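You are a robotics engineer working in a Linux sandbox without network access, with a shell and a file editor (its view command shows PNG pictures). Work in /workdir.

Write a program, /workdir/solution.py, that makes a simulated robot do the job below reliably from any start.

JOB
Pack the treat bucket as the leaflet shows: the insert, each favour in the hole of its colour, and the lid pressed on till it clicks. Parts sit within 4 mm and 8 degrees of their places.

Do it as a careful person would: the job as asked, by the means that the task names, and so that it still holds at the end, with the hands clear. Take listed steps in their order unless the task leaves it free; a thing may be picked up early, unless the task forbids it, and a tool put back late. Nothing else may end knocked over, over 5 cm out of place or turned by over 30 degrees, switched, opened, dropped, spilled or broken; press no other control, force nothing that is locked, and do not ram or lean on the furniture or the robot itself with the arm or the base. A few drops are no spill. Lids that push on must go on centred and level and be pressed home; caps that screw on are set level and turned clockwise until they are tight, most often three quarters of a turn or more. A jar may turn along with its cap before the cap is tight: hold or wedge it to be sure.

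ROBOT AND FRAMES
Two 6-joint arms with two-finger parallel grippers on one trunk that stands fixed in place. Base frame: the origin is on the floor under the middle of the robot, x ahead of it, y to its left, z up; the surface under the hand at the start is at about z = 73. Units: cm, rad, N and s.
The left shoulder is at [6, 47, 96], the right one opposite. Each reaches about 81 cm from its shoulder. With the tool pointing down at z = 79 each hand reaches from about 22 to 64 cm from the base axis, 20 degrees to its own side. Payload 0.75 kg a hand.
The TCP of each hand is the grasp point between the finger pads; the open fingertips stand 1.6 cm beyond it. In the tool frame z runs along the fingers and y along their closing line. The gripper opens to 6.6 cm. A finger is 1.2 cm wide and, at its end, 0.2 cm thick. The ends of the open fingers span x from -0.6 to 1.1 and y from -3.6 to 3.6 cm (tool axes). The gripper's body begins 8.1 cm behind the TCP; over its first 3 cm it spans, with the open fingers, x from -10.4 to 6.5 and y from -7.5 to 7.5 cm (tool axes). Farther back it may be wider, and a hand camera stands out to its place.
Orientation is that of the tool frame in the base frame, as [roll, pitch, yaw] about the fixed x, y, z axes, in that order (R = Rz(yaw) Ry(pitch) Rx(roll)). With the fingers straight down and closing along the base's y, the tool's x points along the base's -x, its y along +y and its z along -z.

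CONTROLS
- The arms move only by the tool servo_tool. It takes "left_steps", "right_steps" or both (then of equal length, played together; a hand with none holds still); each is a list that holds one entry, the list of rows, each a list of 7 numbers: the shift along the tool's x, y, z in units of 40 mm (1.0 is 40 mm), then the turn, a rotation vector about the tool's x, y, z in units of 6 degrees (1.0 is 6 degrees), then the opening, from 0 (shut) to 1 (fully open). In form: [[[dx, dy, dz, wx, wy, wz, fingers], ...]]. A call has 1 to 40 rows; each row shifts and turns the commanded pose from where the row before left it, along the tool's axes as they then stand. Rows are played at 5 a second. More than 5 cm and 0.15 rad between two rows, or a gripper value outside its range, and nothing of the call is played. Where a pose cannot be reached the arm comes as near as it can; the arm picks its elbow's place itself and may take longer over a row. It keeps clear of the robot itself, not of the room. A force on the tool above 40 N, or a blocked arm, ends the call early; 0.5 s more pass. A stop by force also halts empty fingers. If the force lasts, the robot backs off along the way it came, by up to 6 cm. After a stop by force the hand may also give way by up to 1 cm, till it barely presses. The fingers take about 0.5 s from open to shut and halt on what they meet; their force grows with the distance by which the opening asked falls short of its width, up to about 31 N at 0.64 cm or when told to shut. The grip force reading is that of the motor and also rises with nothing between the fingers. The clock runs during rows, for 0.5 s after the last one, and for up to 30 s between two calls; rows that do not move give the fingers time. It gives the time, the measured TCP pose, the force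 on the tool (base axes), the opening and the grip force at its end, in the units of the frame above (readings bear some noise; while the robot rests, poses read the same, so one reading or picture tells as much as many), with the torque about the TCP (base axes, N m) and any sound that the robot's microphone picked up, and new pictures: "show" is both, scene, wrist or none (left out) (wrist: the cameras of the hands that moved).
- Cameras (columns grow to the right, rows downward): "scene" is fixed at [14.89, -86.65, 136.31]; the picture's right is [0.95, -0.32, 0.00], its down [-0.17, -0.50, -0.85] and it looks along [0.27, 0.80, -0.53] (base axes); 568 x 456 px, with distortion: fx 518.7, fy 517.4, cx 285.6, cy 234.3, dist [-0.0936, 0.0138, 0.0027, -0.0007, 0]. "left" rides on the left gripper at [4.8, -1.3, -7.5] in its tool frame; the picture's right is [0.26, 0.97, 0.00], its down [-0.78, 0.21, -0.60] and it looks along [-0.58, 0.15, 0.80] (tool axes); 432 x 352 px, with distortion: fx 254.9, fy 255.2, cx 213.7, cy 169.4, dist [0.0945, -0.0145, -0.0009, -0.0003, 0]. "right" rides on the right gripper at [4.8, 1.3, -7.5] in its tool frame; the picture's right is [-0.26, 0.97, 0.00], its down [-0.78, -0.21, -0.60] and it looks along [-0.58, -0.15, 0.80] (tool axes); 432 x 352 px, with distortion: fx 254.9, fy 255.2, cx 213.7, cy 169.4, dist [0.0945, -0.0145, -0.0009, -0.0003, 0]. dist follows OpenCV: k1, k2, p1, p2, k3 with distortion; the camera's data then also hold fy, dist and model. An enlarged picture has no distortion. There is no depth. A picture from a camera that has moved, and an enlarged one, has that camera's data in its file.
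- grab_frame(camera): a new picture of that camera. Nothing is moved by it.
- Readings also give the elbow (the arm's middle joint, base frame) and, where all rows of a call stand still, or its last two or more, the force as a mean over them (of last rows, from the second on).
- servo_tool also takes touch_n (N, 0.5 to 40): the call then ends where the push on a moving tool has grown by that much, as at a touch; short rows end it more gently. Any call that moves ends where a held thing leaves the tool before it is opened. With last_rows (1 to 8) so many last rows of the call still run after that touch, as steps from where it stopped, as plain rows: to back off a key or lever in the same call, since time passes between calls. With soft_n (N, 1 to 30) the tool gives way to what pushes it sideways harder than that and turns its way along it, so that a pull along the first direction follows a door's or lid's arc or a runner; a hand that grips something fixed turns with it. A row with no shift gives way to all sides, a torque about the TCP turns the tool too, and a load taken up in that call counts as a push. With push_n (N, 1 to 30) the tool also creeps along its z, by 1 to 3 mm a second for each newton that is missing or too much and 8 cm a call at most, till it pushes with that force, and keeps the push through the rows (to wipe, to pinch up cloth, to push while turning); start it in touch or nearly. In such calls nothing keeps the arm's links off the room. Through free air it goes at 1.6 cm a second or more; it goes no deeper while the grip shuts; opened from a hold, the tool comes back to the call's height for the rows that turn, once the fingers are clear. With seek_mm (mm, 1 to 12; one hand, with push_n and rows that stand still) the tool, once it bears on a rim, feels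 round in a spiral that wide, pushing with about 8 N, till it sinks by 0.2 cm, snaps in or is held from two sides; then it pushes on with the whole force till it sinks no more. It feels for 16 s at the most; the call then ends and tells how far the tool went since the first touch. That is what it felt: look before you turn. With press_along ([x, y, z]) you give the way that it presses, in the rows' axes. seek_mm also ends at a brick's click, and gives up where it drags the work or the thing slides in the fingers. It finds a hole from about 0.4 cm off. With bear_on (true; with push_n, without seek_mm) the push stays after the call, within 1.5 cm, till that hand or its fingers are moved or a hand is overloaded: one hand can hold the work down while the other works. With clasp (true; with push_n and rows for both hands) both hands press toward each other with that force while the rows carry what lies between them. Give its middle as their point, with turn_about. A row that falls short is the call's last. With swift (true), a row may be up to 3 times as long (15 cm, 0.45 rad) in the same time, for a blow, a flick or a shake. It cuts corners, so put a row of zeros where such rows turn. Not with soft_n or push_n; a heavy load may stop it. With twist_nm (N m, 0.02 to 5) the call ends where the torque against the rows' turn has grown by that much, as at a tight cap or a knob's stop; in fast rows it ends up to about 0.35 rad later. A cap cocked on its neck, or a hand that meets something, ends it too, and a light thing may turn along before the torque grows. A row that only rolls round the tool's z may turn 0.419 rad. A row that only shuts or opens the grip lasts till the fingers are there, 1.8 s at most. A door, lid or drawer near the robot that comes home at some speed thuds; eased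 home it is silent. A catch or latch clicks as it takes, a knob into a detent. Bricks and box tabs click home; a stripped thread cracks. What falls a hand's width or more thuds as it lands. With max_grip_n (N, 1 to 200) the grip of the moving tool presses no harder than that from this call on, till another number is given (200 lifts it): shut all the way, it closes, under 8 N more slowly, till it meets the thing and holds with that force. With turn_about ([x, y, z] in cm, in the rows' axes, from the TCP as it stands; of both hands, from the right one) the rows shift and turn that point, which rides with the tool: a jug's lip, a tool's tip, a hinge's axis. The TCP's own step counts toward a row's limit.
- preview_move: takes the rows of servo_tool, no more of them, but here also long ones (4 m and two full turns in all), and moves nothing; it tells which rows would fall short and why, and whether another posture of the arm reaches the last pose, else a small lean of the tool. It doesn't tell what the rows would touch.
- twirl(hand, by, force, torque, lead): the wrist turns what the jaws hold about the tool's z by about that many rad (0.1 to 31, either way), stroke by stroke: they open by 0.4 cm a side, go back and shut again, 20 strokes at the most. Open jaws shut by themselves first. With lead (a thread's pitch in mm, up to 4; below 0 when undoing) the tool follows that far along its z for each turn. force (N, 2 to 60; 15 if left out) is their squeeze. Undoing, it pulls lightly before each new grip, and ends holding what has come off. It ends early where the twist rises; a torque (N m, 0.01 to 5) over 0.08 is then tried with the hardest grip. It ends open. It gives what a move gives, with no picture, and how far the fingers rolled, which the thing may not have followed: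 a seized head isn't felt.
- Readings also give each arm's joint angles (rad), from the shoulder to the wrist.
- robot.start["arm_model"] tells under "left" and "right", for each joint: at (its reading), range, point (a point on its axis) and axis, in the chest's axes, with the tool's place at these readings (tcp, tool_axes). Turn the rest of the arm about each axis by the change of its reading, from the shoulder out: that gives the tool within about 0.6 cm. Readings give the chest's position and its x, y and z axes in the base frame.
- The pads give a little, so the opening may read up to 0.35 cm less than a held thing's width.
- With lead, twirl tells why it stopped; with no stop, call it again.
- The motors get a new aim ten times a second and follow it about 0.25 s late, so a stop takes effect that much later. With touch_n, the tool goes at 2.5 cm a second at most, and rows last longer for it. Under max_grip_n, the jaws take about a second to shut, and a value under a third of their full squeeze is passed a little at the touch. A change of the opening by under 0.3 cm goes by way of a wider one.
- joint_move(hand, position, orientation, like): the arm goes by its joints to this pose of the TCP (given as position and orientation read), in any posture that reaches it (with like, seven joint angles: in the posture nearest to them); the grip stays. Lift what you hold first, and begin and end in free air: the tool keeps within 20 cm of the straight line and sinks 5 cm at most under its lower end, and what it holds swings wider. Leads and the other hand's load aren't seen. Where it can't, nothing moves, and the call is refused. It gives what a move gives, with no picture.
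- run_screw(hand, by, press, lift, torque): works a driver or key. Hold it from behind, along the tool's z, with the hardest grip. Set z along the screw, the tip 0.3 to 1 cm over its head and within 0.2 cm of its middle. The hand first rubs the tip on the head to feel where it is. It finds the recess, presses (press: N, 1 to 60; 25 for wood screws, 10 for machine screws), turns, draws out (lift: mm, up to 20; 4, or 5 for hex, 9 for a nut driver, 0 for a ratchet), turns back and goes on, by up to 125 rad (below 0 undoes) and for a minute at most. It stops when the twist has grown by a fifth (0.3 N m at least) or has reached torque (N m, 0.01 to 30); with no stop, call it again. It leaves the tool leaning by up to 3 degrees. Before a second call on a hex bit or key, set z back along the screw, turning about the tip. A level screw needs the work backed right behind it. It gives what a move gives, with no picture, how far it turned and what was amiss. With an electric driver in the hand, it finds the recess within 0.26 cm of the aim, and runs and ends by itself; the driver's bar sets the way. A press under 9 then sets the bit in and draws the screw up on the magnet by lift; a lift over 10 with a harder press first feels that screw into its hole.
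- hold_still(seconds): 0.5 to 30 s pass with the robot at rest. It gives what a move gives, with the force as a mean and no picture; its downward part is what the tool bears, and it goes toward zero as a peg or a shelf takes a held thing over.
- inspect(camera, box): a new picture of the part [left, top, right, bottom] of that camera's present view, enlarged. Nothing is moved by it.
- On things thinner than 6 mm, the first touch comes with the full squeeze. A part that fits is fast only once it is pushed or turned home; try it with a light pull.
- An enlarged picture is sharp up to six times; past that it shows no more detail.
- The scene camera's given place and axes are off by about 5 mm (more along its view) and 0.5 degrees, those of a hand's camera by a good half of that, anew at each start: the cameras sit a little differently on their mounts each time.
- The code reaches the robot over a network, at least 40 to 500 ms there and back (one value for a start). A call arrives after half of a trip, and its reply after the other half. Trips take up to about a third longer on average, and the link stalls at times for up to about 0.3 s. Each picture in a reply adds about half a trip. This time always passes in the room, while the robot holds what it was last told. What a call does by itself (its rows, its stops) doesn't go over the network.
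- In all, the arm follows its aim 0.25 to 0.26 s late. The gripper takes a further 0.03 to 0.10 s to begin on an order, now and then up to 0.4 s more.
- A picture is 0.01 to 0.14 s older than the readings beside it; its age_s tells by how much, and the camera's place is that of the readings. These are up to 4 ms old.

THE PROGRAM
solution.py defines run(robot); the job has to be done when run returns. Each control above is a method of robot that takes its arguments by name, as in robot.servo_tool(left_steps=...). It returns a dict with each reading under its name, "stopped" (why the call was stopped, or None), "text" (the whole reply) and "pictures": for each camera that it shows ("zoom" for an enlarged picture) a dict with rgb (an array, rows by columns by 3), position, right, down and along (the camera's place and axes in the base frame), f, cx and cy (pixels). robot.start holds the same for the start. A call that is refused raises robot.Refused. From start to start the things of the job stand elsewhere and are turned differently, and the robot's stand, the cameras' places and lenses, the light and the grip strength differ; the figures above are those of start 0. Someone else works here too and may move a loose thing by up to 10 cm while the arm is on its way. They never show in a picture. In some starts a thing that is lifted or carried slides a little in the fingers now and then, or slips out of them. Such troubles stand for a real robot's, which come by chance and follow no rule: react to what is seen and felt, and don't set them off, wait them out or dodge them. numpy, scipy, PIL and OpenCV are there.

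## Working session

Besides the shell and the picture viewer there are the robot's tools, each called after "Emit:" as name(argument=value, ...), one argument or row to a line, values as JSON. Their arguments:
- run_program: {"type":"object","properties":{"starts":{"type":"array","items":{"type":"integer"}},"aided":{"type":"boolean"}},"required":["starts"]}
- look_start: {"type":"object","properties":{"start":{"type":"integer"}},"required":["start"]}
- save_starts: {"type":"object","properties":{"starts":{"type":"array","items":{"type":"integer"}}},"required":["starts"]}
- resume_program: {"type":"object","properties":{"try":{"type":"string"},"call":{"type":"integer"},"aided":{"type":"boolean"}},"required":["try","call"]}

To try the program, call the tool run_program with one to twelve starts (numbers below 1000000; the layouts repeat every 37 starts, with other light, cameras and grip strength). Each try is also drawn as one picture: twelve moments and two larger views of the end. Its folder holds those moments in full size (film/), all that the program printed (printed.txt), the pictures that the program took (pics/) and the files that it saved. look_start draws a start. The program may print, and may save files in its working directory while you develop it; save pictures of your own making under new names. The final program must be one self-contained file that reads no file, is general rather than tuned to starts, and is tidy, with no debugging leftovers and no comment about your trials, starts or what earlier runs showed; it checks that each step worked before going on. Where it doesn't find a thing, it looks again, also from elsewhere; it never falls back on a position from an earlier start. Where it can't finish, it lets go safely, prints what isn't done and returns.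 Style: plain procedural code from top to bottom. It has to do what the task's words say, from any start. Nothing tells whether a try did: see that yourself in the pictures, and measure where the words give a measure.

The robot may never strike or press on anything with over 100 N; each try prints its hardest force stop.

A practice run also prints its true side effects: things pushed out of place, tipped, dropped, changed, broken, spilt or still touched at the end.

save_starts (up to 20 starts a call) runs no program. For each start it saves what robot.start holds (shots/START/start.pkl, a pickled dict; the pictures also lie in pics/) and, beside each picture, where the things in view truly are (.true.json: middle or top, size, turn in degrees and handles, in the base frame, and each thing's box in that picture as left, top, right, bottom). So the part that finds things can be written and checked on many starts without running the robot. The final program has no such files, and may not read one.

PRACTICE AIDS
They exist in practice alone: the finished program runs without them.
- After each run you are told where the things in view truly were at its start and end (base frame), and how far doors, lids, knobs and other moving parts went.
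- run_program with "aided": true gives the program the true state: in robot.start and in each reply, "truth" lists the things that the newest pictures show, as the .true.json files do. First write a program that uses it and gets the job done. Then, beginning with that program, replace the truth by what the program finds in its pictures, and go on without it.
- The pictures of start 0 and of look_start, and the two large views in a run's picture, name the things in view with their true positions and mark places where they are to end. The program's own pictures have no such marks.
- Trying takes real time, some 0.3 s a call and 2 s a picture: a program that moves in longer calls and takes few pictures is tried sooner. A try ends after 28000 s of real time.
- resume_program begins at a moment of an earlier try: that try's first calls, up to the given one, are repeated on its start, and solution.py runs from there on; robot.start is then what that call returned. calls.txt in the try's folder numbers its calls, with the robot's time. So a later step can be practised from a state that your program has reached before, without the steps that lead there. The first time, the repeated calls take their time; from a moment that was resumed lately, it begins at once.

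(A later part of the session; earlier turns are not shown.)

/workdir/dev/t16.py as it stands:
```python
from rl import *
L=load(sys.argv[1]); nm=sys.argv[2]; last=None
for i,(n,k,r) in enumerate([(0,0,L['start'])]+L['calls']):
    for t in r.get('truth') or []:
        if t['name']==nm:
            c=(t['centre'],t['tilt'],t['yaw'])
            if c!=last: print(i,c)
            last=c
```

```bash
cd /workdir; cat src/40_plan.py src/42_look.py src/45_choose.py
```

```text
# ---------------------------------------------------------------- keeping clear

def gap_to_part(points, size, is_round):
    """The distance from points to an upright part; below zero inside it."""
    x, y, z = np.moveaxis(points, -1, 0)
    beyond = np.stack(([np.hypot(x, y) - size[0] / 2] if is_round else [abs(x) - size[0] / 2, abs(y) - size[1] / 2])
                      + [abs(z - size[2] / 2) - size[2] / 2])
    return np.linalg.norm(np.maximum(beyond, 0), axis=0) + np.minimum(beyond.max(0), 0)


def gap_to_thing(points, name, pose, parts=slice(None)):
    points = carry(inv(pose), points)
    if name == "bucket":
        radius, z = np.hypot(points[..., 0], points[..., 1]), points[..., 2]
        wall = np.interp(z, [0, RIM_HEIGHT], [FLOOR_RADIUS, RIM_RADIUS - 0.15])
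        return np.hypot(radius - wall, np.maximum(z - RIM_HEIGHT + 0.15, 0)) - 0.15
    return np.min([np.full(points.shape[:-1], 99.0)] + [gap_to_part(points, *part) for part in PARTS[name][parts]], 0)


def gap_to_room(points):
    """The distance to the table, the board, the leaflet and the robot's stand. Until the board is found, anything
    may stand on the table."""
    x, z = points[..., 0], points[..., 2]
    stand = np.maximum(x - STAND[0], z - STAND[1])
    if "holder" not in POSE:
        return np.min([stand, z - BOARD_Z - 16, np.maximum(55 - x, z - BOARD_Z - 29)], 0)
    board = carry(inv(POSE["holder"] @ shift(*BOARD_FROM_HOLDER, -BOARD_SIZE[2])), points)
    leaflet = carry(inv(POSE["holder"] @ shift(*LEAFLET_FROM_HOLDER)), points)
    before = leaflet[..., 2] * np.sin(LEAFLET_LEAN) - (leaflet[..., 0] + LEAFLET_SIZE[0] / 2) * np.cos(LEAFLET_LEAN)
    return np.min([stand, board[..., 2], gap_to_part(board, BOARD_SIZE, False),
                   np.maximum(gap_to_part(leaflet, LEAFLET_SIZE, False), before) - 0.7], 0)


def gripper_gap(poses, opening, gripped=None):
    """How far the gripper stays from everything at each pose, the part that it grips aside."""
    z = np.linspace(FINGER[-1, 0], FINGER[0, 0], 10)
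    x0, x1, y0, y1 = (np.interp(z, FINGER[::-1, 0], column) for column in FINGER[::-1, 1:].T)
    balls = np.vstack([BODY] + [np.c_[x, side * (opening / 2 + y), z, 0 * z]
                                for x in (x0, (x0 + x1) / 2, x1) for y in (y0, y1) for side in (1, -1)])
    points = carry(poses, balls[:, :3])
    gaps = [gap_to_thing(points, name, pose, slice(-1 if name == gripped else None)) for name, pose in POSE.items()]
    return (np.min([gap_to_room(points), *gaps], 0) - balls[:, 3]).min(-1)


def thing_gap(name, poses):
    """How far a thing would stay from the other things at each pose."""
    points = carry(poses, skin(name))
    return np.min([gap_to_thing(points, other, pose) for other, pose in POSE.items() if other != name], (0, -1))


def path_gap(hand, path):
    arm, poses = ARM[hand], forward(hand, path)
    gaps = gripper_gap(poses, max(arm["opening"], arm["width"]))
    if arm["holds"]:
        load = poses @ arm["grasp"]
        gaps = np.min([gaps, thing_gap(arm["holds"], load), gap_to_room(carry(load, skin(arm["holds"]))).min(-1)], 0)
    return gaps


def rise(hand, pose, heights):
    """Joint angles that take the lowest point straight up from a pose, the tool leaning as its reach demands."""
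    tip = carry(pose, lowest_point(hand)[None])[0]
    about = shift(*tip) @ turn("z", bearing(hand, pose[:3, 3] - WRIST_TO_TCP * pose[:3, 2]))
    leans = about @ turn("y", -np.arange(0, 0.9, 0.01)) @ inv(about) @ pose
    choices = shift(z=heights)[:, None] @ leans
    reach = stretch(hand, choices)
    most = max(UPPER_ARM + FOREARM - 1.0, stretch(hand, pose) + 0.01)
    return inverse(hand, choices[np.arange(len(heights)), np.argmin(np.maximum(reach, most), 1)])


def route(hand, goal):
    """The lowest way up over all things, across and down to a pose that keeps well clear; a short way may be straight.
    Gives its joint angles, or None."""
    start, best = tool(hand), (-0.3, None)
    ends = carry(np.array([start, goal]), lowest_point(hand)[None])[:, 0]
    tips, short = ends[:, 2], np.linalg.norm(ends[0, :2] - ends[1, :2]) < 1.5
    for level in [-np.inf] * int(short) + list(np.arange(CLEAR_Z, BOARD_Z + 39, 2.5)):
        up, down = (rise(hand, pose, np.linspace(0, height, int(height / 1.2) + 2))
                    for pose, height in zip((start, goal), np.maximum(level - tips, 0)))
        n = int(np.max(abs(down[-1] - up[-1]) / [0.03, 0.03, 0.04, 0.07, 0.06, 0.09])) + 2
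        path = np.vstack([up, np.linspace(up[-1], down[-1], n), down[::-1]])
        gaps = path_gap(hand, path)
        tips_on_way = carry(forward(hand, path), lowest_point(hand)[None])[:, 0]
        wanted = np.full(len(path), 2.0)
        for end in (0, -1):     # near its ends the way need only be as free as they are
            aside = np.linalg.norm((tips_on_way - tips_on_way[end])[:, :2], axis=1) + 5 * abs(path - path[end])[:, 5]
            wanted = np.minimum(wanted, min(gaps[end] - 0.1, 0.15) + 0.5 * aside)
        spare = np.min(gaps - wanted) - 9 * (abs(path[:, 3:]).max() > 3.0)
        if spare >= 0:
            return path
        best = max(best, (spare, path), key=lambda choice: choice[0])
    return best[1]


def travel(hand, goal):
    """Take the tool to a pose, gently at both ends. Tells whether it got there."""
    if ARM[hand]["adrift"] and path_gap(hand, joints(hand)[None])[0] > 1:
        take_over(hand)
    path = route(hand, goal)
    if path is None:
        dbg('NO ROUTE', hand, goal[:3, 3])
        return False
    marks = carry(forward(hand, path), np.array([lowest_point(hand), [0, 0, -WRIST_TO_TCP], [15, 0, -10], [0, 15, -10]]))
    lengths = np.linalg.norm(np.diff(marks, axis=0), axis=-1).max(1) + 1e-9
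    gone = np.r_[0, np.cumsum(lengths)]
    pace = np.clip(0.8 + 0.5 * np.minimum(gone, gone[-1] - gone), 0, 3.5)
    pace = np.minimum(pace, 1.0 + 0.8 * np.maximum(path_gap(hand, path), 0))
    rows = np.r_[0, np.cumsum(lengths / pace[1:])]
    times = np.linspace(0, rows[-1], int(rows[-1]) + 2)[1:]
    return follow(hand, np.stack([np.interp(times, rows, column) for column in path.T], 1))[0]


def park(hand):
    """Draw a hand back to its own side, with its camera on the bucket."""
    place, turned = ARM[hand]["shoulder"] + [24, 3 * SIDE[hand], 12], pointing(0.1 * SIDE[hand])
    if "bucket" in POSE:
        x, y, z = POSE["bucket"][:3, 3] + [0, 0, RIM_HEIGHT - 4] - place
        turned = pointing(np.arctan2(y, x), np.clip(np.arctan2(np.hypot(x, y), -z) - 0.45, 0, 0.8))
    goal = shift(*place) @ turned
    return np.abs(inverse(hand, goal) - joints(hand)).max() < 0.15 or travel(hand, goal)


def other_hand(hand):
    return HANDS[hand == "left"]


# ---------------------------------------------------------------- looking round

def survey(hand, aside=0.0):
    """Pictures of a hand's half of the table from several places."""
    shots = []
    park(other_hand(hand))
    for radius, turned, lean in ([(27, 0.2, -0.1), (42, 0.6, -0.05), (33, 1.05, -0.15)]):
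        yaw = SIDE[hand] * (turned + aside)
        goal = shift(*ARM[hand]["shoulder"]) @ turn("z", yaw) @ shift(radius, 0, 14) @ pointing(0, lean)
        if travel(hand, goal):
            shots.append(look(hand))
    return shots


def views_of(hand, points, distances, count=1500):
    """Random poses in which a hand can stand and has all these points in its picture, clear of its fingers."""
    arm, middle, draw = ARM[hand], points.mean(0), WORK["dice"].uniform
    turns = (pointing(bearing(hand, middle) + draw(-0.6, 0.6, count), draw(-0.3, 0.8, count)) @ turn("z", draw(-1.8, 1.8, count)))
    rays = np.c_[draw(-0.15, 0.15, count), draw(-0.4, 0.0, count), np.ones(count)]
    ahead = carry(arm["mount"], rays / np.linalg.norm(rays, axis=1, keepdims=True) * draw(*distances, (count, 1)))
    poses = shift(*(middle - carry(turns, ahead[:, None])[:, 0]).T) @ turns
    poses = poses[(ease(hand, poses) > 1.5) & (inverse(hand, poses)[:, 4] > 0.3)]
    blank = dict(arm["lens"], hand=hand, width=arm["width"], maps={})
    poses = poses[sample(blank, "open", pixels(blank, carry(inv(poses @ arm["mount"]), points))).mean(1) > 0.95]
    return poses[gripper_gap(poses, FULL_OPENING) > 3]


def calibrate_on_insert(hand, sightings):
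    """Add sightings of the insert from unlike poses. Tells whether there were enough, and they agree."""
    park(other_hand(hand))
    taken, misses, used = 0, 0, [joints(hand)]
    while taken < 7 and misses < 4:
        poses = views_of(hand, carry(POSE["insert"], circle(6.8, DISC_HEIGHT, 12)), (24, 40))
        if not len(poses):
            break
        angles, pose = inverse(hand, poses), None
        best = np.argmax(np.linalg.norm((angles[:, None] - used) * [2, 1.5, 1, 1, 1, 0.7], axis=-1).min(1))
        used.append(angles[best])
        if travel(hand, poses[best]):
            shot = look(hand, carry(POSE["insert"], circle(8.0 if taken > 1 else 11.0, DISC_HEIGHT, 12)))
            pose = locate("insert", [shot])
        if pose is not None:
            pose, support, doubt = fit("insert", [shot], pose, [1, 1, 3, 0.1, 0.1, 0.1], 0.4)
            sighting = (hand, shot["q"], inv(eye(shot)) @ pose, doubt)
            if support > 0.5 and calibrate(sightings + [sighting]):
                sightings.append(sighting)
                balance_colours(shot, pose)
                taken += 1
                continue
        misses += 1
    return taken == 7


def symmetries(name):
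    """The turns about its length that leave a thing looking the same."""
    size, is_round = PARTS[name][0]
    count = 24 if is_round else 4 if size[0] == size[1] else 2
    return turn("z", np.arange(count) * 2 * np.pi / count)


def record(name, pose):
    """Note where a thing is now. What is packed in it has gone along."""
    packed = WORK["packed"]
    if name == "bucket" and np.linalg.norm((pose - POSE[name])[:2, 3]) > 1.5:
        for other in packed:
            POSE[other] = shift(*(pose - POSE[name])[:2, 3]) @ POSE[other]
    if name == "insert":
        for other in packed[1:]:
            POSE[other] = pose @ inv(POSE[name]) @ POSE[other]
    POSE[name] = pose


def close_up(hand, name):
    return look(hand, carry(POSE[name], skin(name) * [1.15, 1.15, 1]), name)


def sight(name, shots, any_turn=True):
    """Measure a thing in some pictures. Tells whether it was seen about where it was thought to be."""
    known, results = POSE[name], []
    for guess in variants(name, known) if any_turn else [known]:
        pose, support, _ = fit(name, shots, guess, leeway(name, guess, 1.0))
        results.append((pose, support + 0.01 * (not results)))
        if stands(guess) and support > 0.85:
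            break
    pose, support = max(results, key=lambda result: result[1])
    if not PARTS[name][0][1]:
        pose = max(pose @ symmetries(name), key=lambda alike: alike[:3, 0] @ known[:3, 0])
    dbg('sight', shots[0]['hand'], name, [s['id'] for s in shots], (pose - known)[:3, 3], np.degrees(steps_of(inv(known) @ pose)[3:]), np.array([r[1] for r in results])[:6])
    if support > 0.55:
        record(name, pose)
    return support > 0.55


def view(hand, name, like, earlier):
    """Go where a thing shows well, near to some joint angles and away from the earlier pictures' places.
    Tells whether there was such a pose."""
    pose, size = POSE[name], PARTS[name][0][0]
    points = skin(name) if name in FAVOURS else np.vstack([edges[1] for edges in outline(name, np.array([0, 0, 60.0]))])[::4]
    poses = views_of(hand, carry(pose, points), (22, 38), 4000)
    poses = poses[carry(poses, lowest_point(hand)[None])[:, 0, 2] > CLEAR_Z]
    places = (poses @ ARM[hand]["mount"])[:, :3, 3]
    ways = carry(inv(pose), places) - points.mean(0)
    ways /= np.linalg.norm(ways, axis=1, keepdims=True)
    costs = 0.3 * np.linalg.norm((inverse(hand, poses) - like) * [2, 1.5, 1, 1, 1, 0.4], axis=1)
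    if name in FAVOURS:     # its label shows only from the side
        costs += ramp(np.hypot(ways[:, 0], ways[:, 1] * (size[0] == size[1])), 0.55, 0.1)
    for shot in earlier:
        costs += ramp(np.linalg.norm(places - eye(shot)[:3, 3], axis=1), 16, 0)
    order = np.argsort(costs)[:100]
    shown = np.array([unhidden(name, carry(pose, points), places[i], POSE).mean() for i in order])
    return len(order) > 0 and travel(hand, poses[order[np.argmin(costs[order] - 2 * shown)]])


def examine(hand, name, like=None):
    """Measure a thing from above; one that lies, or does not show well, from several sides. Tells whether it was seen."""
    shots, seen = [], False
    park(other_hand(hand))
    for _ in range(3):
        if view(hand, name, joints(hand) if like is None else like, shots):
            shots.append(close_up(hand, name))
            seen = sight(name, shots[-1:] if stands(POSE[name]) else shots)
            if seen and stands(POSE[name]):
                break
    return seen


def free_hand(place):
    """The empty hand that is nearest to a place."""
    return min(HANDS, key=lambda hand: (bool(ARM[hand]["holds"]), np.linalg.norm(ARM[hand]["shoulder"] - place)))


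def look_about(place):
    """Pictures of the surroundings of a place, from three sides."""
    hand, shots = free_hand(place), []
    park(other_hand(hand))
    set_opening(hand, FULL_OPENING)
    poses = views_of(hand, circle(9, BOARD_Z + 4, 8) + place * [1, 1, 0], (34, 48), 4000)
    costs = np.linalg.norm(inverse(hand, poses) - joints(hand), axis=1)
    for _ in range(min(len(poses), 3)):
        pose = poses[np.argmin(costs)]
        costs += 5 * ramp(np.linalg.norm((poses - pose)[:, :3, 3], axis=1), 20, 0)
        if travel(hand, pose):
            shots.append(look(hand))
    return shots


def find_again(name, place):
    """Look for a thing that is no longer at a place: near there, then all over the table. Tells whether it was found."""
    places = table_places(15.0)
    for aside in (None, 0.0, 0.2, -0.2):
        if aside is None:
            shots, within = look_about(place), 22.0
        else:
            shots, within = [shot for hand in HANDS if not ARM[hand]["holds"] for shot in survey(hand, aside)], np.inf
        for _ in range(2):
            pose = locate(name, shots, places[apart(places, place) < within])
            if pose is None:
                break
            POSE.setdefault(name, pose)
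            record(name, pose)
            if examine(free_hand(pose[:3, 3]), name):
                return True
            places = places[apart(places, carry(pose, skin(name)).mean(0)) > 2]
    return False


def check(name):
    """Measure a thing anew, searching for it if need be. Tells whether it was found."""
    place = POSE[name][:3, 3]
    found = examine(free_hand(place), name) or find_again(name, place)
    if found and name == "bucket" and WORK["packed"]:
        examine(free_hand(place), "insert")
    return found


def edges_in_view(name, shot):
    """How many of a thing's edge points a picture ought to show."""
    return len(edge_planes(name, shot, eye(shot), POSE[name], 0.3)[2])


def all_in_place(hand):
    """Check on the loose things with both cameras, and note where one has been moved to. Tells whether none was."""
    shots = [look(other_hand(hand), carry(POSE["bucket"], circle(RIM_RADIUS + 11, RIM_HEIGHT, 12))), look(hand)]
    for name, known in list(POSE.items()):
        if name == "holder" or name in WORK["packed"] or max(edges_in_view(name, shot) for shot in shots) <= 40:
            continue
        if max(fit(name, [shot], known, leeway(name, known), 1.0)[1] for shot in shots) < 0.35:
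            places = table_places()
            pose = locate(name, shots, places[apart(places, known[:3, 3]) < 16], 0.55)
            if name == 'bucket' or pose is not None: dbg('watch', name, [s['id'] for s in shots], None if pose is None else (pose - known)[:3, 3])
            if pose is not None and stands(pose) == stands(known) and apart(pose[:3, 3], known[:3, 3]) > 1.5:
                dbg('MOVED', name, (pose - known)[:3, 3], [s['id'] for s in shots])
                record(name, pose)
                check(name)
                return False
    return True


# ---------------------------------------------------------------- choosing grips and places

def grip_width(name, grips):
    size, is_round = PARTS[name][-1]
    return np.full(grips.shape[:-2], size[0]) if is_round else abs(grips[..., 0, 1]) * size[0] + abs(grips[..., 1, 1]) * size[1]


def grips_on(name):
    """The ways to grip a thing, as tool poses in its frame; how far each leans from its length, and each one's cost."""
    size, is_round = PARTS[name][-1]
    yaws = np.arange(24) * np.pi / 12 if is_round else np.arange(4) * np.pi / 2
    if stands(POSE[name]):
        yaw, lean, depth, back = mesh(yaws, np.radians(np.arange(-20, 66, 5)), [0.7] if name == "lid" else [1.3, 0.7], [0, 0.8])
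        costs = 2.0 * (depth < depth.max()) + 3 * back
    else:
        leans = np.radians(np.arange(45, 136, 15))
        yaw, lean, depth, back = mesh(yaws, np.r_[leans, -leans], [2, 3.5, size[2] / 2, size[2] - 2], [0, 0.4, 0.8, 1.1])
        costs = 0.5 * back + 0.1 * depth
    grips = shift(z=size[2] - depth) @ pointing(yaw, lean) @ shift(-0.25, 0, -back)
    heights = (POSE[name] @ grips)[:, 2, 1:3]
    usable = (abs(heights[:, 0]) < 0.2) & (heights[:, 1] < -0.4)
    return grips[usable], lean[usable], (costs + 3 * (1 + heights[:, 1]) * (not stands(POSE[name])))[usable]


def strain(hand, poses):
    """The cost of holding the arm in each pose."""
    spare, q = ease(hand, poses), inverse(hand, poses)
    return np.where(spare > 0, 2 * ramp(spare, 2.5, 0) + 0.1 * abs(q[..., 5]) + 0.2 * abs(q[..., 3]), np.inf)


def crowding(name, poses, openings):
    """The cost of having the gripper so near to other things, at each pose and on the way down to it."""
    gaps = np.zeros(len(poses))
    for opening in np.unique(openings.round(1)):
        alike = openings.round(1) == opening
        gaps[alike] = gripper_gap(shift(z=np.array([0, 2, 4.5]))[:, None] @ poses[alike], opening, name).min(0)
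    return np.where(gaps > 0.02, 4 * ramp(gaps, 1.2, 0) ** 2, np.inf)


def packing_shoulder():
    """The shoulder that is nearer to the bucket."""
    return min((arm["shoulder"] for arm in ARM.values()), key=lambda place: np.linalg.norm(place - POSE["bucket"][:3, 3]))


def final_places(name):
    """The poses, all equally right, in which a thing is packed; their costs; and the height from which it has to come
    straight down."""
    if name in FAVOURS:
        place = POSE["insert"] @ hole_of(name) @ shift(z=INSERT_FLOOR - DISC_HEIGHT)
    else:
        place = shift(*POSE["bucket"][:2, 3], BOARD_Z + (BUCKET_FLOOR if name == "insert" else RIM_HEIGHT - LID_OVERLAP))
    places = place @ symmetries(name)
    costs = np.zeros(len(places))
    if name == "insert":    # the boxes can be gripped in few ways only, so their holes had better be near
        boxes = sum(places @ hole_of(other) for other, favour in FAVOURS.items() if not favour["round"]) / 2
        costs = 0.7 * np.maximum(np.linalg.norm((boxes[:, :3, 3] - packing_shoulder())[:, :2], axis=1) - 50, 0)
    return places, costs - costs.min(), 2.0 if name == "lid" else DISC_HEIGHT + 1


def resting_places(name, lying=None):
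    """The like for free places on the board, upright or lying as in a pose, from which the hand that is nearer to the
    bucket can take a thing."""
    size, bucket = PARTS[name][0][0], POSE["bucket"][:3, 3]
    radius, room, posture = size[1] / 2, 1.0 if name == "insert" else 2.5, np.eye(4)
    if lying is not None:
        on_edge = abs(lying[2, 1]) > abs(lying[2, 0])
        radius, room = size[2] / 2, 5.0
        posture = shift(z=size[int(on_edge)] / 2) @ turn("y", np.pi / 2) @ shift(z=-radius) @ turn("z", on_edge * np.pi / 2)
        posture = max(posture @ symmetries(name), key=lambda alike: alike[2, :2] @ lying[2, :2])
    x, y = mesh(*[np.arange(radius + 2 - side / 2, side / 2 - radius - 2, 1.5) for side in BOARD_SIZE[:2]])
    places = POSE["holder"] @ shift(*BOARD_FROM_HOLDER) @ shift(x, y)
    places = shift(places[:, 0, 3], places[:, 1, 3], BOARD_Z)
    reach, way = (np.linalg.norm((places[:, :3, 3] - place)[:, :2], axis=1) for place in (packing_shoulder(), bucket))
    gaps = np.minimum(thing_gap(name, places) + size[1] / 2 - radius, gap_to_room(carry(places, circle(radius, 8, 12))).min(-1))
    costs = 0.4 * np.maximum(reach - 54, 0) + 3 * ramp(gaps, room + 3.5, room) + 0.03 * way
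    kept = np.flatnonzero((gaps > room) & (way > RIM_RADIUS) & (reach < 68))
    kept = kept[WORK["dice"].permutation(len(kept))[:150]]
    turns = turn("z", np.arange(24) * np.pi / 12) @ posture
    return (places[kept, None] @ turns).reshape(-1, 4, 4), np.repeat(costs[kept], 24), 1.0


def best_way(hand, name, grips, grip_costs, places, place_costs, height):
    """The cheapest pair of a grip and a place to put a thing with it, as (cost, grip, place)."""
    costs = np.stack([place_costs + cost + np.maximum(strain(hand, places @ grip), strain(hand, shift(z=height) @ places @ grip))
                      for grip, cost in zip(grips, grip_costs)], 1)
    order, best = np.argsort(costs, None), (np.inf, None, None)
    for first in range(0, min(len(order), 6000), 300):
        i, j = np.unravel_index(order[first:first + 300], costs.shape)
        if costs[i[0], j[0]] >= best[0]:
            break
        full = costs[i, j] + crowding(name, places[i] @ grips[j], grip_width(name, grips[j]) + 0.8)
        k = np.argmin(full)
        best = min(best, (full[k], grips[j[k]], places[i[k]]), key=lambda way: way[0])
    return best


def choose(name, reluctance, failed):
    """How to move a thing next: (cost, hand, grip, place, whether that is its final place). reluctance is the cost of
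    setting it down on the way; grips like the failed ones cost more."""
    grips, leans, grip_costs = grips_on(name)
    for grip in failed:
        grip_costs = grip_costs + 2.5 * ramp(np.linalg.norm(steps_of(inv(grip) @ grips)[:, 3:], axis=1), 0.6, 0)
    final_costs = (leans / 0.15) ** 2 + 99 * ((leans < -0.3) | (leans > 0.6))
    if name in FAVOURS:     # its foot hides behind its top at one end of the range, and leaves the picture at the other
        final_costs += 99 * (leans < -0.2) + 8 * (leans > 0.1)
    resting_costs = reluctance + 1.5 * abs(leans) + (leans < 0) + 99 * (grips[:, 2, 3] < 6.5) * (name in FAVOURS)
    aims = [(True, final_places(name), final_costs), (False, resting_places(name), resting_costs)]
    if not stands(POSE[name]):
        aims.append((False, resting_places(name, POSE[name]), reluctance + 15.0))
    ways = [(np.inf, None, None, None, False)]
    for hand in HANDS:
        costs = grip_costs + strain(hand, POSE[name] @ grips)
        can = np.isfinite(costs)
        costs[can] += crowding(name, POSE[name] @ grips[can], grip_width(name, grips[can]) + 1.6)
        for final, places, extra in aims:
            kept = np.argsort(costs + extra)[:400 if final else 50]
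            kept = kept[(costs + extra)[kept] < min(90, *(way[0] for way in ways))]
            if len(kept) and len(places[0]):
                cost, grip, place = best_way(hand, name, grips[kept], (costs + extra)[kept], *places)
                ways.append((cost, hand, grip, place, final))
    return min(ways, key=lambda way: way[0])
```

```bash
cd /workdir; cat src/50_main.py; cat dev/logwrap.py build.sh
```

```text
# ---------------------------------------------------------------- handling

def above(hand, pose, height):
    return forward(hand, rise(hand, pose, np.array([height]))[0])


def load(hand):
    """Where the thing in a hand is."""
    return tool(hand) @ ARM[hand]["grasp"]


def holding(hand):
    """Whether the fingers still have their thing between them."""
    arm = ARM[hand]
    return abs(arm["width"] + 0.1 - grip_width(arm["holds"], inv(arm["grasp"]))) < 0.5


def shifted(before, after):
    """Whether two poses differ so much that a plan made for the one does not hold for the other."""
    return np.abs(steps_of(inv(before) @ after) / [1, 1, 1, 0.15, 0.15, 0.15]).max() > 1


def approach(hand, goal, height=np.inf):
    """Go high over a pose, see that nothing has been moved, and come down to a height over it.
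    Tells whether all that went."""
    high = max(CLEAR_Z - carry(goal, lowest_point(hand)[None])[0, 2], 3.0)
    return (park(other_hand(hand)) and travel(hand, above(hand, goal, high)) and all_in_place(hand)
            and (height > high - 0.5 or travel(hand, above(hand, goal, height))))


def pick(hand, name, grip):
    """Grip a thing and lift it a little. Tells whether it was gripped."""
    arm, planned = ARM[hand], POSE[name]
    if not (approach(hand, planned @ grip, 4.5) and sight(name, [close_up(hand, name)], False)) or shifted(planned, POSE[name]):
        return False
    goal = POSE[name] @ grip
    settle(hand, above(hand, goal, 4.0), 0.3)
    if not (glide(hand, goal, 0.7) and settle(hand, goal, 0.15)):
        dbg('approach failed', (tool(hand) - goal)[:3, 3])
        return False
    set_opening(hand, 0.0, 0.4)
    dbg('gripped', name, arm['width'], steps_of(inv(goal) @ tool(hand)))
    grasp = inv(tool(hand)) @ POSE.pop(name)
    grasp[1, 3] = inv(grip)[1, 3]
    arm.update(holds=name, grasp=grasp)
    WORK["clicked"] = False
    if not holding(hand):
        let_go(hand)
        return False
    glide(hand, above(hand, tool(hand), 2.5), 0.5, False)
    return True


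def let_go(hand):
    """Ease off, open the fingers gently and draw them up, clear of the thing."""
    arm = ARM[hand]
    play(hand, [chain(hand, arm["q"] + lag(hand, 0, arm["q"]))])
    POSE[arm["holds"]], arm["holds"] = load(hand), None
    set_opening(hand, arm["width"] + 1.0, 0.4)
    glide(hand, above(hand, tool(hand), 5.0), 0.6)


def look_at_load(hand):
    return look(hand, carry(load(hand), skin(ARM[hand]["holds"])))


def measure_load(hand, shots):
    """Find how the held thing sits in the fingers, in which it may have slid or swung. Tells whether it showed."""
    arm, pads, known = ARM[hand], tool(hand), load(hand)
    name, pose, merit = arm["holds"], known, 0.0
    spread = [0.3, 0.3, 0.3, 0.03, 0.03, 0.003 if PARTS[name][0][1] and name != "insert" else 0.1]
    searches = [(0.25, 0.9, np.arange(-1, 7) * 0.3, np.arange(-2, 3) * 0.025), (0.6, 0.7, np.arange(4) * 0.6, np.arange(-5, 6) * 0.1),
                (0.2, 0.9, np.arange(-1, 2) * 0.2, np.arange(-1, 2) * 0.02)]
    for reach, enough, slides, swings in searches:
        grasp = inv(pads) @ pose
        for slide, swing in sorted(itertools.product(slides, swings), key=lambda slip: abs(slip[0]) + 12 * abs(slip[1])):
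            if merit > enough:
                break
            guess = shift(z=-slide) @ pads @ turn("y", swing) @ grasp
            riding = [dict(shot, q=arm["q"], held={name: guess}) for shot in shots]     # it rides with the camera
            found, support, _ = fit(name, riding, guess, spread, reach)
            support -= 0.1 * min(np.linalg.norm((found - known)[:2, 3]), 1.5)
            if support > merit:
                pose, merit = found, support
    dbg('load', name, [s['id'] for s in shots], (pose - known)[:3, 3], np.degrees(steps_of(inv(known) @ pose)[3:]), float(merit))
    if merit > 0.55:
        arm["grasp"] = inv(pads) @ pose
    return merit > 0.55


def follow_slip(hand, shots):
    """Allow for the held thing having slid down or plainly swung in the fingers; a single view tells no more."""
    before = load(hand)
    measure_load(hand, shots)
    if angle_between(before[:3, 2], load(hand)[:3, 2]) < 0.1:
        slide = (before - load(hand))[2, 3]
        ARM[hand]["grasp"] = inv(tool(hand)) @ shift(z=-slide * (slide > 0.3)) @ before


def off(hand, place):
    """How the held thing lies against a place: its shift in the base frame, and its turn."""
    return np.r_[(load(hand) - place)[:3, 3], steps_of(inv(place) @ load(hand))[3:]]


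def hover(hand, place, height):
    """Bring the held thing to a height over a place, a centimetre at a time. Tells whether it followed."""
    goal, start = place @ inv(ARM[hand]["grasp"]), off(hand, place)[2]
    for level in np.linspace(start, height, int(max(start - height, 0)) + 2)[1:]:
        if not glide(hand, above(hand, goal, level), 0.7) or off(hand, place)[2] > level + 0.9:
            dbg('hover failed', float(level), off(hand, place)[:3])
            return False
    settle(hand, above(hand, goal, height), 0.2)
    return holding(hand)


def creep(hand, place, drop, steer=True):
    """Lower a held thing by drop cm and put right what it is off its place sideways. The wrist does that, as it has
    the least friction. Tells whether the move ran."""
    change = inverse(hand, shift(z=-drop) @ tool(hand)) - joints(hand)
    if steer:
        trials = joints(hand) + change + np.vstack([np.zeros(6), 1e-4 * np.eye(6)[3:]])
        misses = steps_of(inv(place) @ forward(hand, trials) @ ARM[hand]["grasp"])[:, [0, 1, 5]]
        change[3:] -= np.clip(np.linalg.solve((misses[1:] - misses[0]).T / 1e-4, misses[0]), -0.02, 0.02)
    return inch(hand, change)


def lower(hand, place, depth, force, step, steer=True):
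    """Creep straight down until the held thing is depth cm under a place, pushing by about force N at the most; a touch
    well above the place has to be firmer. Tells whether nothing was in its way."""
    slack, unhindered, free = 1.0, np.inf, True     # slack: how much farther to command without the thing following
    while off(hand, place)[2] > -depth:
        before = off(hand, place)[2]
        if not creep(hand, place, step, steer and free):
            return False
        gone, push = before - off(hand, place)[2], WORK["reply"][hand + "_wrist_force"][2]
        free = gone > 0.6 * step
        slack, unhindered = (0.85, min(unhindered, push)) if free else (slack - step + gone, unhindered)
        dbg('  creep', off(hand, place)[:3], np.degrees(off(hand, place)[3:]), slack, np.array(WORK['reply'][hand + '_wrist_force']))
        if slack < 0 or (not free and push > unhindered + force + 3 * (before > 0.6)):
            return False
    return True


def centre(hand, place):
    """Bring the held thing right over a place."""
    for _ in range(6):
        if np.abs(off(hand, place)[[0, 1, 5]] / [0.06, 0.06, 0.012]).max() < 1 or not creep(hand, place, 0.03):
            break
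        dbg('  align', off(hand, place)[:3], np.degrees(off(hand, place)[3:]))


def land(hand, place, steer=True):
    """Lower the held thing until it stands, which tells how far it has slid in the fingers. Tells whether that was at
    about the height of a place."""
    if hover(hand, place, 1.5):
        lower(hand, place, 2.5, 4, 0.25, steer)
    height = off(hand, place)[2]
    dbg('landed', off(hand, place)[:3], np.degrees(off(hand, place)[3:]))
    if not (holding(hand) and -2.5 < height < 2.0):
        return False
    ARM[hand]["grasp"] = inv(tool(hand)) @ shift(z=-height) @ load(hand)
    return True


def set_down(hand, place):
    """Put the held thing on the board. Tells whether it rests there."""
    if not (approach(hand, place @ inv(ARM[hand]["grasp"]), 3.5) and holding(hand)):
        return False
    follow_slip(hand, [look_at_load(hand)])
    return land(hand, place, False)


def lower_insert(hand, place):
    """Lower the insert to the bucket's floor. Tells whether it got there."""
    return (approach(hand, place @ inv(ARM[hand]["grasp"])) and holding(hand)
            and measure_load(hand, [look(hand)]) and land(hand, place))


def aim(target, place, shots):
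    """Measure the target of a held thing. Gives the place on the target as it now is, or None if the pictures ought
    to show the target and do not."""
    known = POSE[target]
    if sum(edges_in_view(target, shot) for shot in shots) < 40:
        dbg('aim: out of view', [s['id'] for s in shots])
        return place
    pose, support, doubt = fit(target, shots, known, leeway(target, known, 1.0), 0.8)
    dbg('aim', target, [s['id'] for s in shots], (pose - known)[:3, 3], np.degrees(steps_of(inv(known) @ pose)[3:]), float(support), doubt[:3])
    if support < 0.5:
        return None
    record(target, pose)
    return pose @ inv(known) @ place


def line_up(hand, mouth):
    """Measure the held favour and its hole, and bring it close over the hole's mouth. Gives the mouth's pose as it
    was seen last, or None."""
    arm, planned = ARM[hand], ARM[hand]["grasp"]
    if not (approach(hand, mouth @ inv(planned)) and holding(hand)):
        return None
    shots, top = [], tool(hand) @ shift(1.5 * max(lowest_point(hand)[0], 0))
    for side in (2.5, -2.5):      # seen against its own ring, its foot would not show
        glide(hand, top @ shift(y=side))
        shots.append(look_at_load(hand))
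    mouth = aim("insert", mouth, [look(hand)])
    if mouth is None or not measure_load(hand, shots) or shifted(planned, arm["grasp"]):
        return None
    if not travel(hand, above(hand, mouth @ inv(arm["grasp"]), 3.0)):
        return None
    shots = [look(hand)]
    follow_slip(hand, shots)
    mouth = aim("insert", mouth, shots)
    if mouth is None or not hover(hand, mouth, 0.9):
        return None
    return aim("insert", mouth, [look(hand), look(hand, carry(mouth, circle(3.0)))])


def slot_favour(hand, place):
    """Put the held favour into its hole; after three misses it is tried a little aside. Tells whether it got to the
    bottom."""
    mouth = place @ shift(z=DISC_HEIGHT - INSERT_FLOOR)
    for scatter in (0, 0, 0, 0.12):
        mouth = line_up(hand, mouth)
        if mouth is None:
            break
        spot = shift(*WORK["dice"].choice(circle(scatter))) @ mouth
        centre(hand, spot)
        if lower(hand, spot, 0.7, 6, 0.15):
            return land(hand, spot @ shift(z=INSERT_FLOOR - DISC_HEIGHT))
        dbg('BLOCKED', scatter, off(hand, mouth)[:3], look(hand, carry(mouth, circle(3.0)))['id'])
    return False


def press_lid(hand, place):
    """Set the lid on the bucket and press it home. Tells whether it clicked."""
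    arm = ARM[hand]
    goal = place @ inv(arm["grasp"])
    back = shift(*5.5 * goal[:2, 0])      # from there the fingers leave the rim in sight
    if not (approach(hand, above(hand, back @ goal, 6.0)) and holding(hand)):
        return False
    shots = [look(hand)]
    place = aim("bucket", place, shots)
    if place is None or not (measure_load(hand, shots) and glide(hand, above(hand, place @ inv(arm["grasp"]), 3.0))):
        return False
    follow_slip(hand, [look(hand)])
    if not hover(hand, place, 1.2):
        return False
    centre(hand, place)
    lower(hand, place, 0.6, 5, 0.15)
    for options in (dict(push_n=20), dict(push_n=26, seek_mm=6)):
        if holding(hand) and not WORK["clicked"]:
            play(hand, [arm["command"]] * 8, press_along=(-tool(hand)[2, :3]).tolist(), **options)
            arm.update(command=read_pose(WORK["reply"], hand), adrift=True)
            dbg('press', options, off(hand, place)[:3], np.degrees(off(hand, place)[3:]), WORK['reply'].get('heard'))
    return WORK["clicked"]


def put(hand, place, final):
    """Put the held thing at a place; if that fails, at its final place or on the board as things then are.
    Tells whether it may now be at its final place."""
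    arm = ARM[hand]
    name = arm["holds"]
    for attempt in range(9):
        if not holding(hand):
            dbg('DROPPED', name, arm['width'], load(hand)[:3, 3])
            POSE[name], arm["holds"] = load(hand) if place is None else place, None
            return final
        if attempt:
            final = final and attempt < 6 and (attempt % 2 or check("bucket"))
            place = best_way(hand, name, inv(arm["grasp"])[None], [0], *(final_places if final else resting_places)(name))[2]
        method = dict(insert=lower_insert, lid=press_lid).get(name, slot_favour) if final else set_down
        if place is not None and method(hand, place):
            let_go(hand)
            return final
        dbg('PUT FAILED', ARM[hand]['width'])
    lower(hand, load(hand), load(hand)[2, 3] - BOARD_Z + 0.5, 4, 0.4, False)
    let_go(hand)
    return False


def is_packed(hand, name):
    """Whether a thing that a hand has just put down is seen where it belongs; the lid has to have clicked."""
    if name == "lid":
        return WORK["clicked"]
    if not (sight(name, [close_up(hand, name)], False) or check(name)):
        return False
    places, middle = final_places(name)[0], shift(z=PARTS[name][-1][0][2] / 2)
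    misses = steps_of(inv(places @ middle) @ POSE[name] @ middle)
    miss = misses[np.argmin(np.linalg.norm(misses[:, 3:], axis=1))]
    dbg('at its place', name, miss[:3], np.degrees(miss[3:]))
    return np.linalg.norm(miss[:3]) < 0.8 and np.linalg.norm(miss[3:5]) < 0.12


def pack(name):
    """Take a thing to its place, by way of the board if need be. Tells whether it got there."""
    reluctance, failed = 5, []
    for _ in range(10):
        cost, hand, grip, place, final = choose(name, reluctance, failed)
        dbg('CHOOSE', name, float(cost), hand, final, None if hand is None else (place[:3, 3], round(float(np.degrees(np.arctan2(-grip[2, 0], -grip[2, 2]))))))
        if hand is None:
            return False
        planned = POSE[name]
        set_opening(hand, float(grip_width(name, grip)) + 1.6)
        if not (examine(hand, name, inverse(hand, planned @ grip)) or find_again(name, planned[:3, 3])):
            return False
        if shifted(planned, POSE[name]):
            continue
        if not pick(hand, name, grip):
            failed.append(grip)
        elif put(hand, place, final) and is_packed(hand, name):
            return True
        else:
            reluctance += 5
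    return False


def calibrate_arms():
    """Find the insert and calibrate both arms on it. Tells whether that worked."""
    for aside in (0.0, 0.2, -0.2, 0.0):
        shots, sightings = survey("right", aside) + survey("left", aside), []
        poses = (locate("insert", [shot]) for shot in shots[::-1])
        POSE["insert"] = next((pose for pose in poses if pose is not None), None)
        if POSE["insert"] is not None and all(calibrate_on_insert(hand, sightings) for hand in HANDS):
            return True
        del POSE["insert"]
    return False


def find_things():
    """Tells whether all things were found."""
    shots = survey("right") + survey("left")
    for name in ["holder", "bucket", "lid", *FAVOURS]:
        pose = locate(name, shots, table_places())
        if pose is not None:
            POSE[name] = pose
        elif not find_again(name, POSE["insert"][:3, 3]):
            return False
    return all(check(name) for name in [*FAVOURS, "lid", "bucket"])


def pack_all():
    """Pack in the leaflet's order; a favour that cannot be packed yet is tried again after the others."""
    for names in (["insert"], list(FAVOURS), ["lid"]):
        for name in names * 2:
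            if name not in WORK["packed"] and pack(name):
                WORK["packed"].append(name)
        if not set(names) <= set(WORK["packed"]):
            return


def run(robot):
    set_up(robot)
    if calibrate_arms() and find_things():
        pack_all()
    for hand in HANDS:
        park(hand)
    missing = [name for name in ["insert", *FAVOURS, "lid"] if name not in WORK["packed"]]
    if missing:
        print("Not packed:", ", ".join(missing))


# ======== development only ========
import pickle as _pk, time as _tm, traceback as _tb
_LOG = dict(shots=[], events=[], calls=[])
_OUT = []
def dbg(*a):
    np.set_printoptions(precision=2, suppress=True, linewidth=220)
    _OUT.append('[%d %.0fs] ' % (len(_LOG['calls']), _LOG.get('t', 0)) + ' '.join(('%.2f' % x if isinstance(x, float) else str(x)) for x in a))
class _Robot:
    def __init__(s, r): s._r = r; s.start = r.start; s.Refused = r.Refused
    def __getattr__(s, n):
        f = getattr(s._r, n)
        def g(**k):
            r = f(**k)
            _LOG['t'] = r.get('time', _LOG.get('t', 0))
            _LOG['calls'].append((n, k, {a: b for a, b in r.items() if a not in ('pictures',)}))
            if r.get('truth'): _LOG['truth'] = {t['name']: t for t in r['truth']}
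            if r.get('stopped'): dbg('STOPPED', r['stopped'])
            for key in r:
                if 'out of reach' in key: dbg('REACH', key[:5], r[key])
                if 'sound' in key or 'hear' in key: dbg('SOUND', key, r[key])
            return r
        return g
_look = look
def look(*a, **k):
    s = _look(*a, **k)
    _LOG['shots'].append(dict({a: b for a, b in s.items() if a != 'maps'}, eye=eye(s), call=len(_LOG['calls']), truth=_LOG.get('truth'),
        pose={a: b.copy() for a, b in POSE.items()}, holds=ARM[s['hand']]['holds'], grasp=ARM[s['hand']]['grasp']))
    s['id'] = len(_LOG['shots']) - 1
    return s
_run = run
def run(robot):
    try:
        _run(_Robot(robot))
    except Exception:
        dbg(_tb.format_exc()); print(_tb.format_exc()[-600:])
    finally:
        open('dbg.txt', 'w').write('\n'.join(_OUT) + '\n')
        _LOG['arm'] = ARM; _LOG['start'] = {k: v for k, v in robot.start.items()}; _LOG['work'] = {k: v for k, v in WORK.items() if k != 'robot'}
        _pk.dump(_LOG, open('log.pkl', 'wb'))
#!/bin/bash
cd /workdir && cat src/*.py "$@" dev/logwrap.py > solution.py && python -m py_compile solution.py && wc -l solution.py
```

```bash
cd /workdir; ls runs/019_start48 runs/019_start48/film | head -40; grep "at its place\|CHOOSE\|press" runs/019_start48/dbg.txt | cut -c1-170; ls dev
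```

```text
runs/019_start48:
calls.txt
dbg.txt
film
film.png
log.pkl
pics
printed.txt
solution.py

runs/019_start48/film:
00_0s.png
01_41s.png
02_75s.png
03_125s.png
04_192s.png
05_241s.png
06_334s.png
07_412s.png
08_571s.png
09_782s.png
10_873s.png
11_992s.png
[77 204s] CHOOSE insert 4.85 right True (array([ 41.14, -13.39,  74.8 ]), 15)
[120 264s] at its place insert [-0.18 -0.06 -0.02] [ 0.02 -0.18 -0.34]
[120 264s] CHOOSE crayon box 11.65 left False (array([26.38, -1.6 , 73.9 ]), 35)
[154 316s] CHOOSE crayon box 2.00 right True (array([ 37.25, -15.54,  74.99]), -10)
[212 395s] at its place crayon box [-0.03  0.03 -0.04] [ 0.04 -0.42 -0.03]
[212 395s] CHOOSE sweet tube 6.27 left False (array([27.61, -4.91, 73.9 ]), 25)
[245 447s] CHOOSE sweet tube 2.67 right True (array([ 37.8 , -10.19,  74.94]), -5)
[304 529s] at its place sweet tube [-0.07 -0.08  0.07] [ 0.12  0.18 -0.29]
[304 529s] CHOOSE bubble tube 6.25 left False (array([30.19, -0.71, 73.9 ]), 25)
[339 584s] CHOOSE bubble tube 1.67 right True (array([43.08, -9.08, 74.94]), 0)
[398 668s] at its place bubble tube [-0.09 -0.07  0.1 ] [ 0.2  -0.15 -0.08]
[398 668s] CHOOSE glow stick 5.54 left False (array([29.87,  0.48, 73.9 ]), 0)
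[429 722s] CHOOSE glow stick 0.43 right True (array([ 45.78, -13.75,  74.91]), 0)
[486 801s] at its place glow stick [-0.   -0.12  0.09] [-0.01 -0.06 -0.12]
[486 801s] CHOOSE jelly bean box 6.07 left False (array([28.67, -0.76, 73.9 ]), 15)
[520 856s] CHOOSE jelly bean box 1.21 right True (array([ 42.21, -17.72,  74.96]), 0)
[573 931s] at its place jelly bean box [-0.09  0.13  0.04] [ 0.24 -0.11  0.28]
[573 931s] CHOOSE lid 1.37 right True (array([ 41.14, -13.39,  87.6 ]), 0)
[606 981s] press {'push_n': 20} [ 0.19  0.17 -0.04] [-0.12 -1.6   0.16] snap
an.sh
base0.py
d.sh
ed.py
err1.py
err2.py
exp1.py
exp2.py
exp3.py
exp4.py
exp5.py
exp6.py
fake.py
fit1.py
grip.py
lib.py
logwrap.py
mkres.py
mont.py
moves.py
ov.py
r.sh
recal.py
res.py
rl.py
t1.py
t10.py
t11.py
t12.py
t13.py
t14.py
t15.py
t16.py
t17.py
t18.py
t19.py
t2.py
t20.py
t21.py
t22.py
t23.py
t24.py
t25.py
t26.py
t27.py
t28.py
t29.py
t3.py
t30.py
t31.py
t32.py
t33.py
t4.py
t5.py
t6.py
t7.py
t8.py
t9.py
tab.py
unwrap.py
v.py
w.py
```

View /workdir/runs/019_start48/film.png

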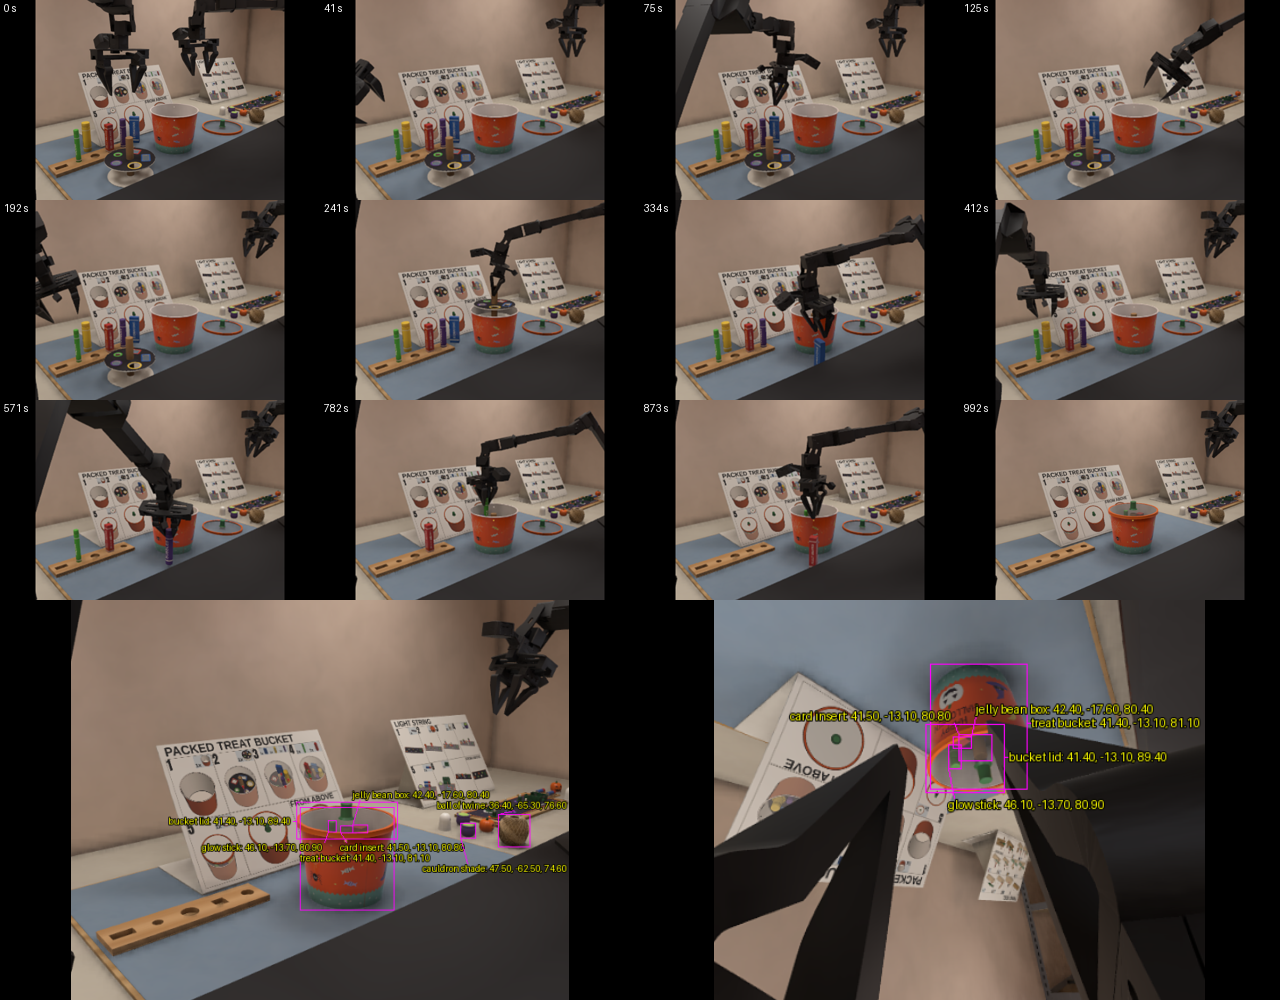

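```bash
cd /workdir; python dev/t16.py 019_start48 "crayon box" 2>&1 | tail -12 | cut -c1-200; python dev/t16.py 019_start65 "bucket" 2>&1 | tail -12 | cut -c1-200; cat dev/t33.py
```

```text
386 ([37.2, -15.6, 80.2], 0, -60.0)
387 ([37.2, -15.6, 80.2], 0, -61.0)
388 ([37.3, -15.6, 80.2], 0, -61.0)
390 ([37.2, -15.6, 80.2], 0, -60.0)
391 ([37.3, -15.5, 80.2], 0, -61.0)
484 ([37.3, -15.5, 80.2], 0, -60.0)
558 ([37.4, -15.5, 80.2], 0, -60.0)
560 ([37.3, -15.6, 80.2], 0, -61.0)
566 ([37.4, -15.6, 80.2], 0, -60.0)
606 ([37.5, -15.5, 80.2], 0, -60.0)
607 ([37.5, -15.4, 80.3], 1, -60.0)
608 ([37.4, -15.4, 80.2], 0, -61.0)
# planner test with one loose thing moved by 5 to 10 cm just before its turn (the bucket: at a random step)
from t12 import *
rng=np.random.default_rng(int(sys.argv[1]))
for it in range(int(sys.argv[2])):
  n=int(rng.integers(37)); r=Fake(n)
  for f in glob.glob(f'/workdir/shots/{n}/pics/*.true.json'):
    for t in json.load(open(f))['things']: r.truth.setdefault(t['name'],t)
  set_up(r); o=[]
  for k in ['holder','bucket','lid','insert',*FAVOURS]: POSE[k]=tp(r,k)
  who=rng.choice(['insert','insert','lid','bucket','bucket','crayon box','sweet tube']); order=['insert',*FAVOURS,'lid']
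  when=who if who!='bucket' else rng.choice(order)
  for name in order:
    if name==when:
      for _ in range(300):
        a=rng.uniform(0,6.28); d=rng.uniform(5,10); P=shift(d*np.cos(a),d*np.sin(a))@POSE[who]
        pts=carry(P,skin(who)); b=abs(carry(inv(POSE['holder']@shift(*BOARD_FROM_HOLDER)),pts))
        if min(gap_to_thing(pts,k,p).min() for k,p in POSE.items() if k!=who and k not in WORK['packed'])>1 and b[:,0].max()<29 and b[:,1].max()<43 and gap_to_room(pts+[0,0,2]).min()>0.5 and pts[:,0].min()>19: record(who,P); o.append('[%s %.0f,%.0f]'%(who[:3],P[0,3],P[1,3])); break
    o.append('|'+name[:3])
    for hop in range(4):
        cost,h,grip,place,final=choose(name,5+5*hop,[])
        if h is None: o.append('!NONE'); POSE.pop(name); break
        o.append('%s%.0f:%.0f'%(h[0].upper() if final else h[0],lean(grip),cost)); POSE[name]=place
        if final: WORK['packed'].append(name); break
    else: o.append('!HOPS')
    if 'insert' not in POSE: break
  print(n,' '.join(o),flush=True)
```

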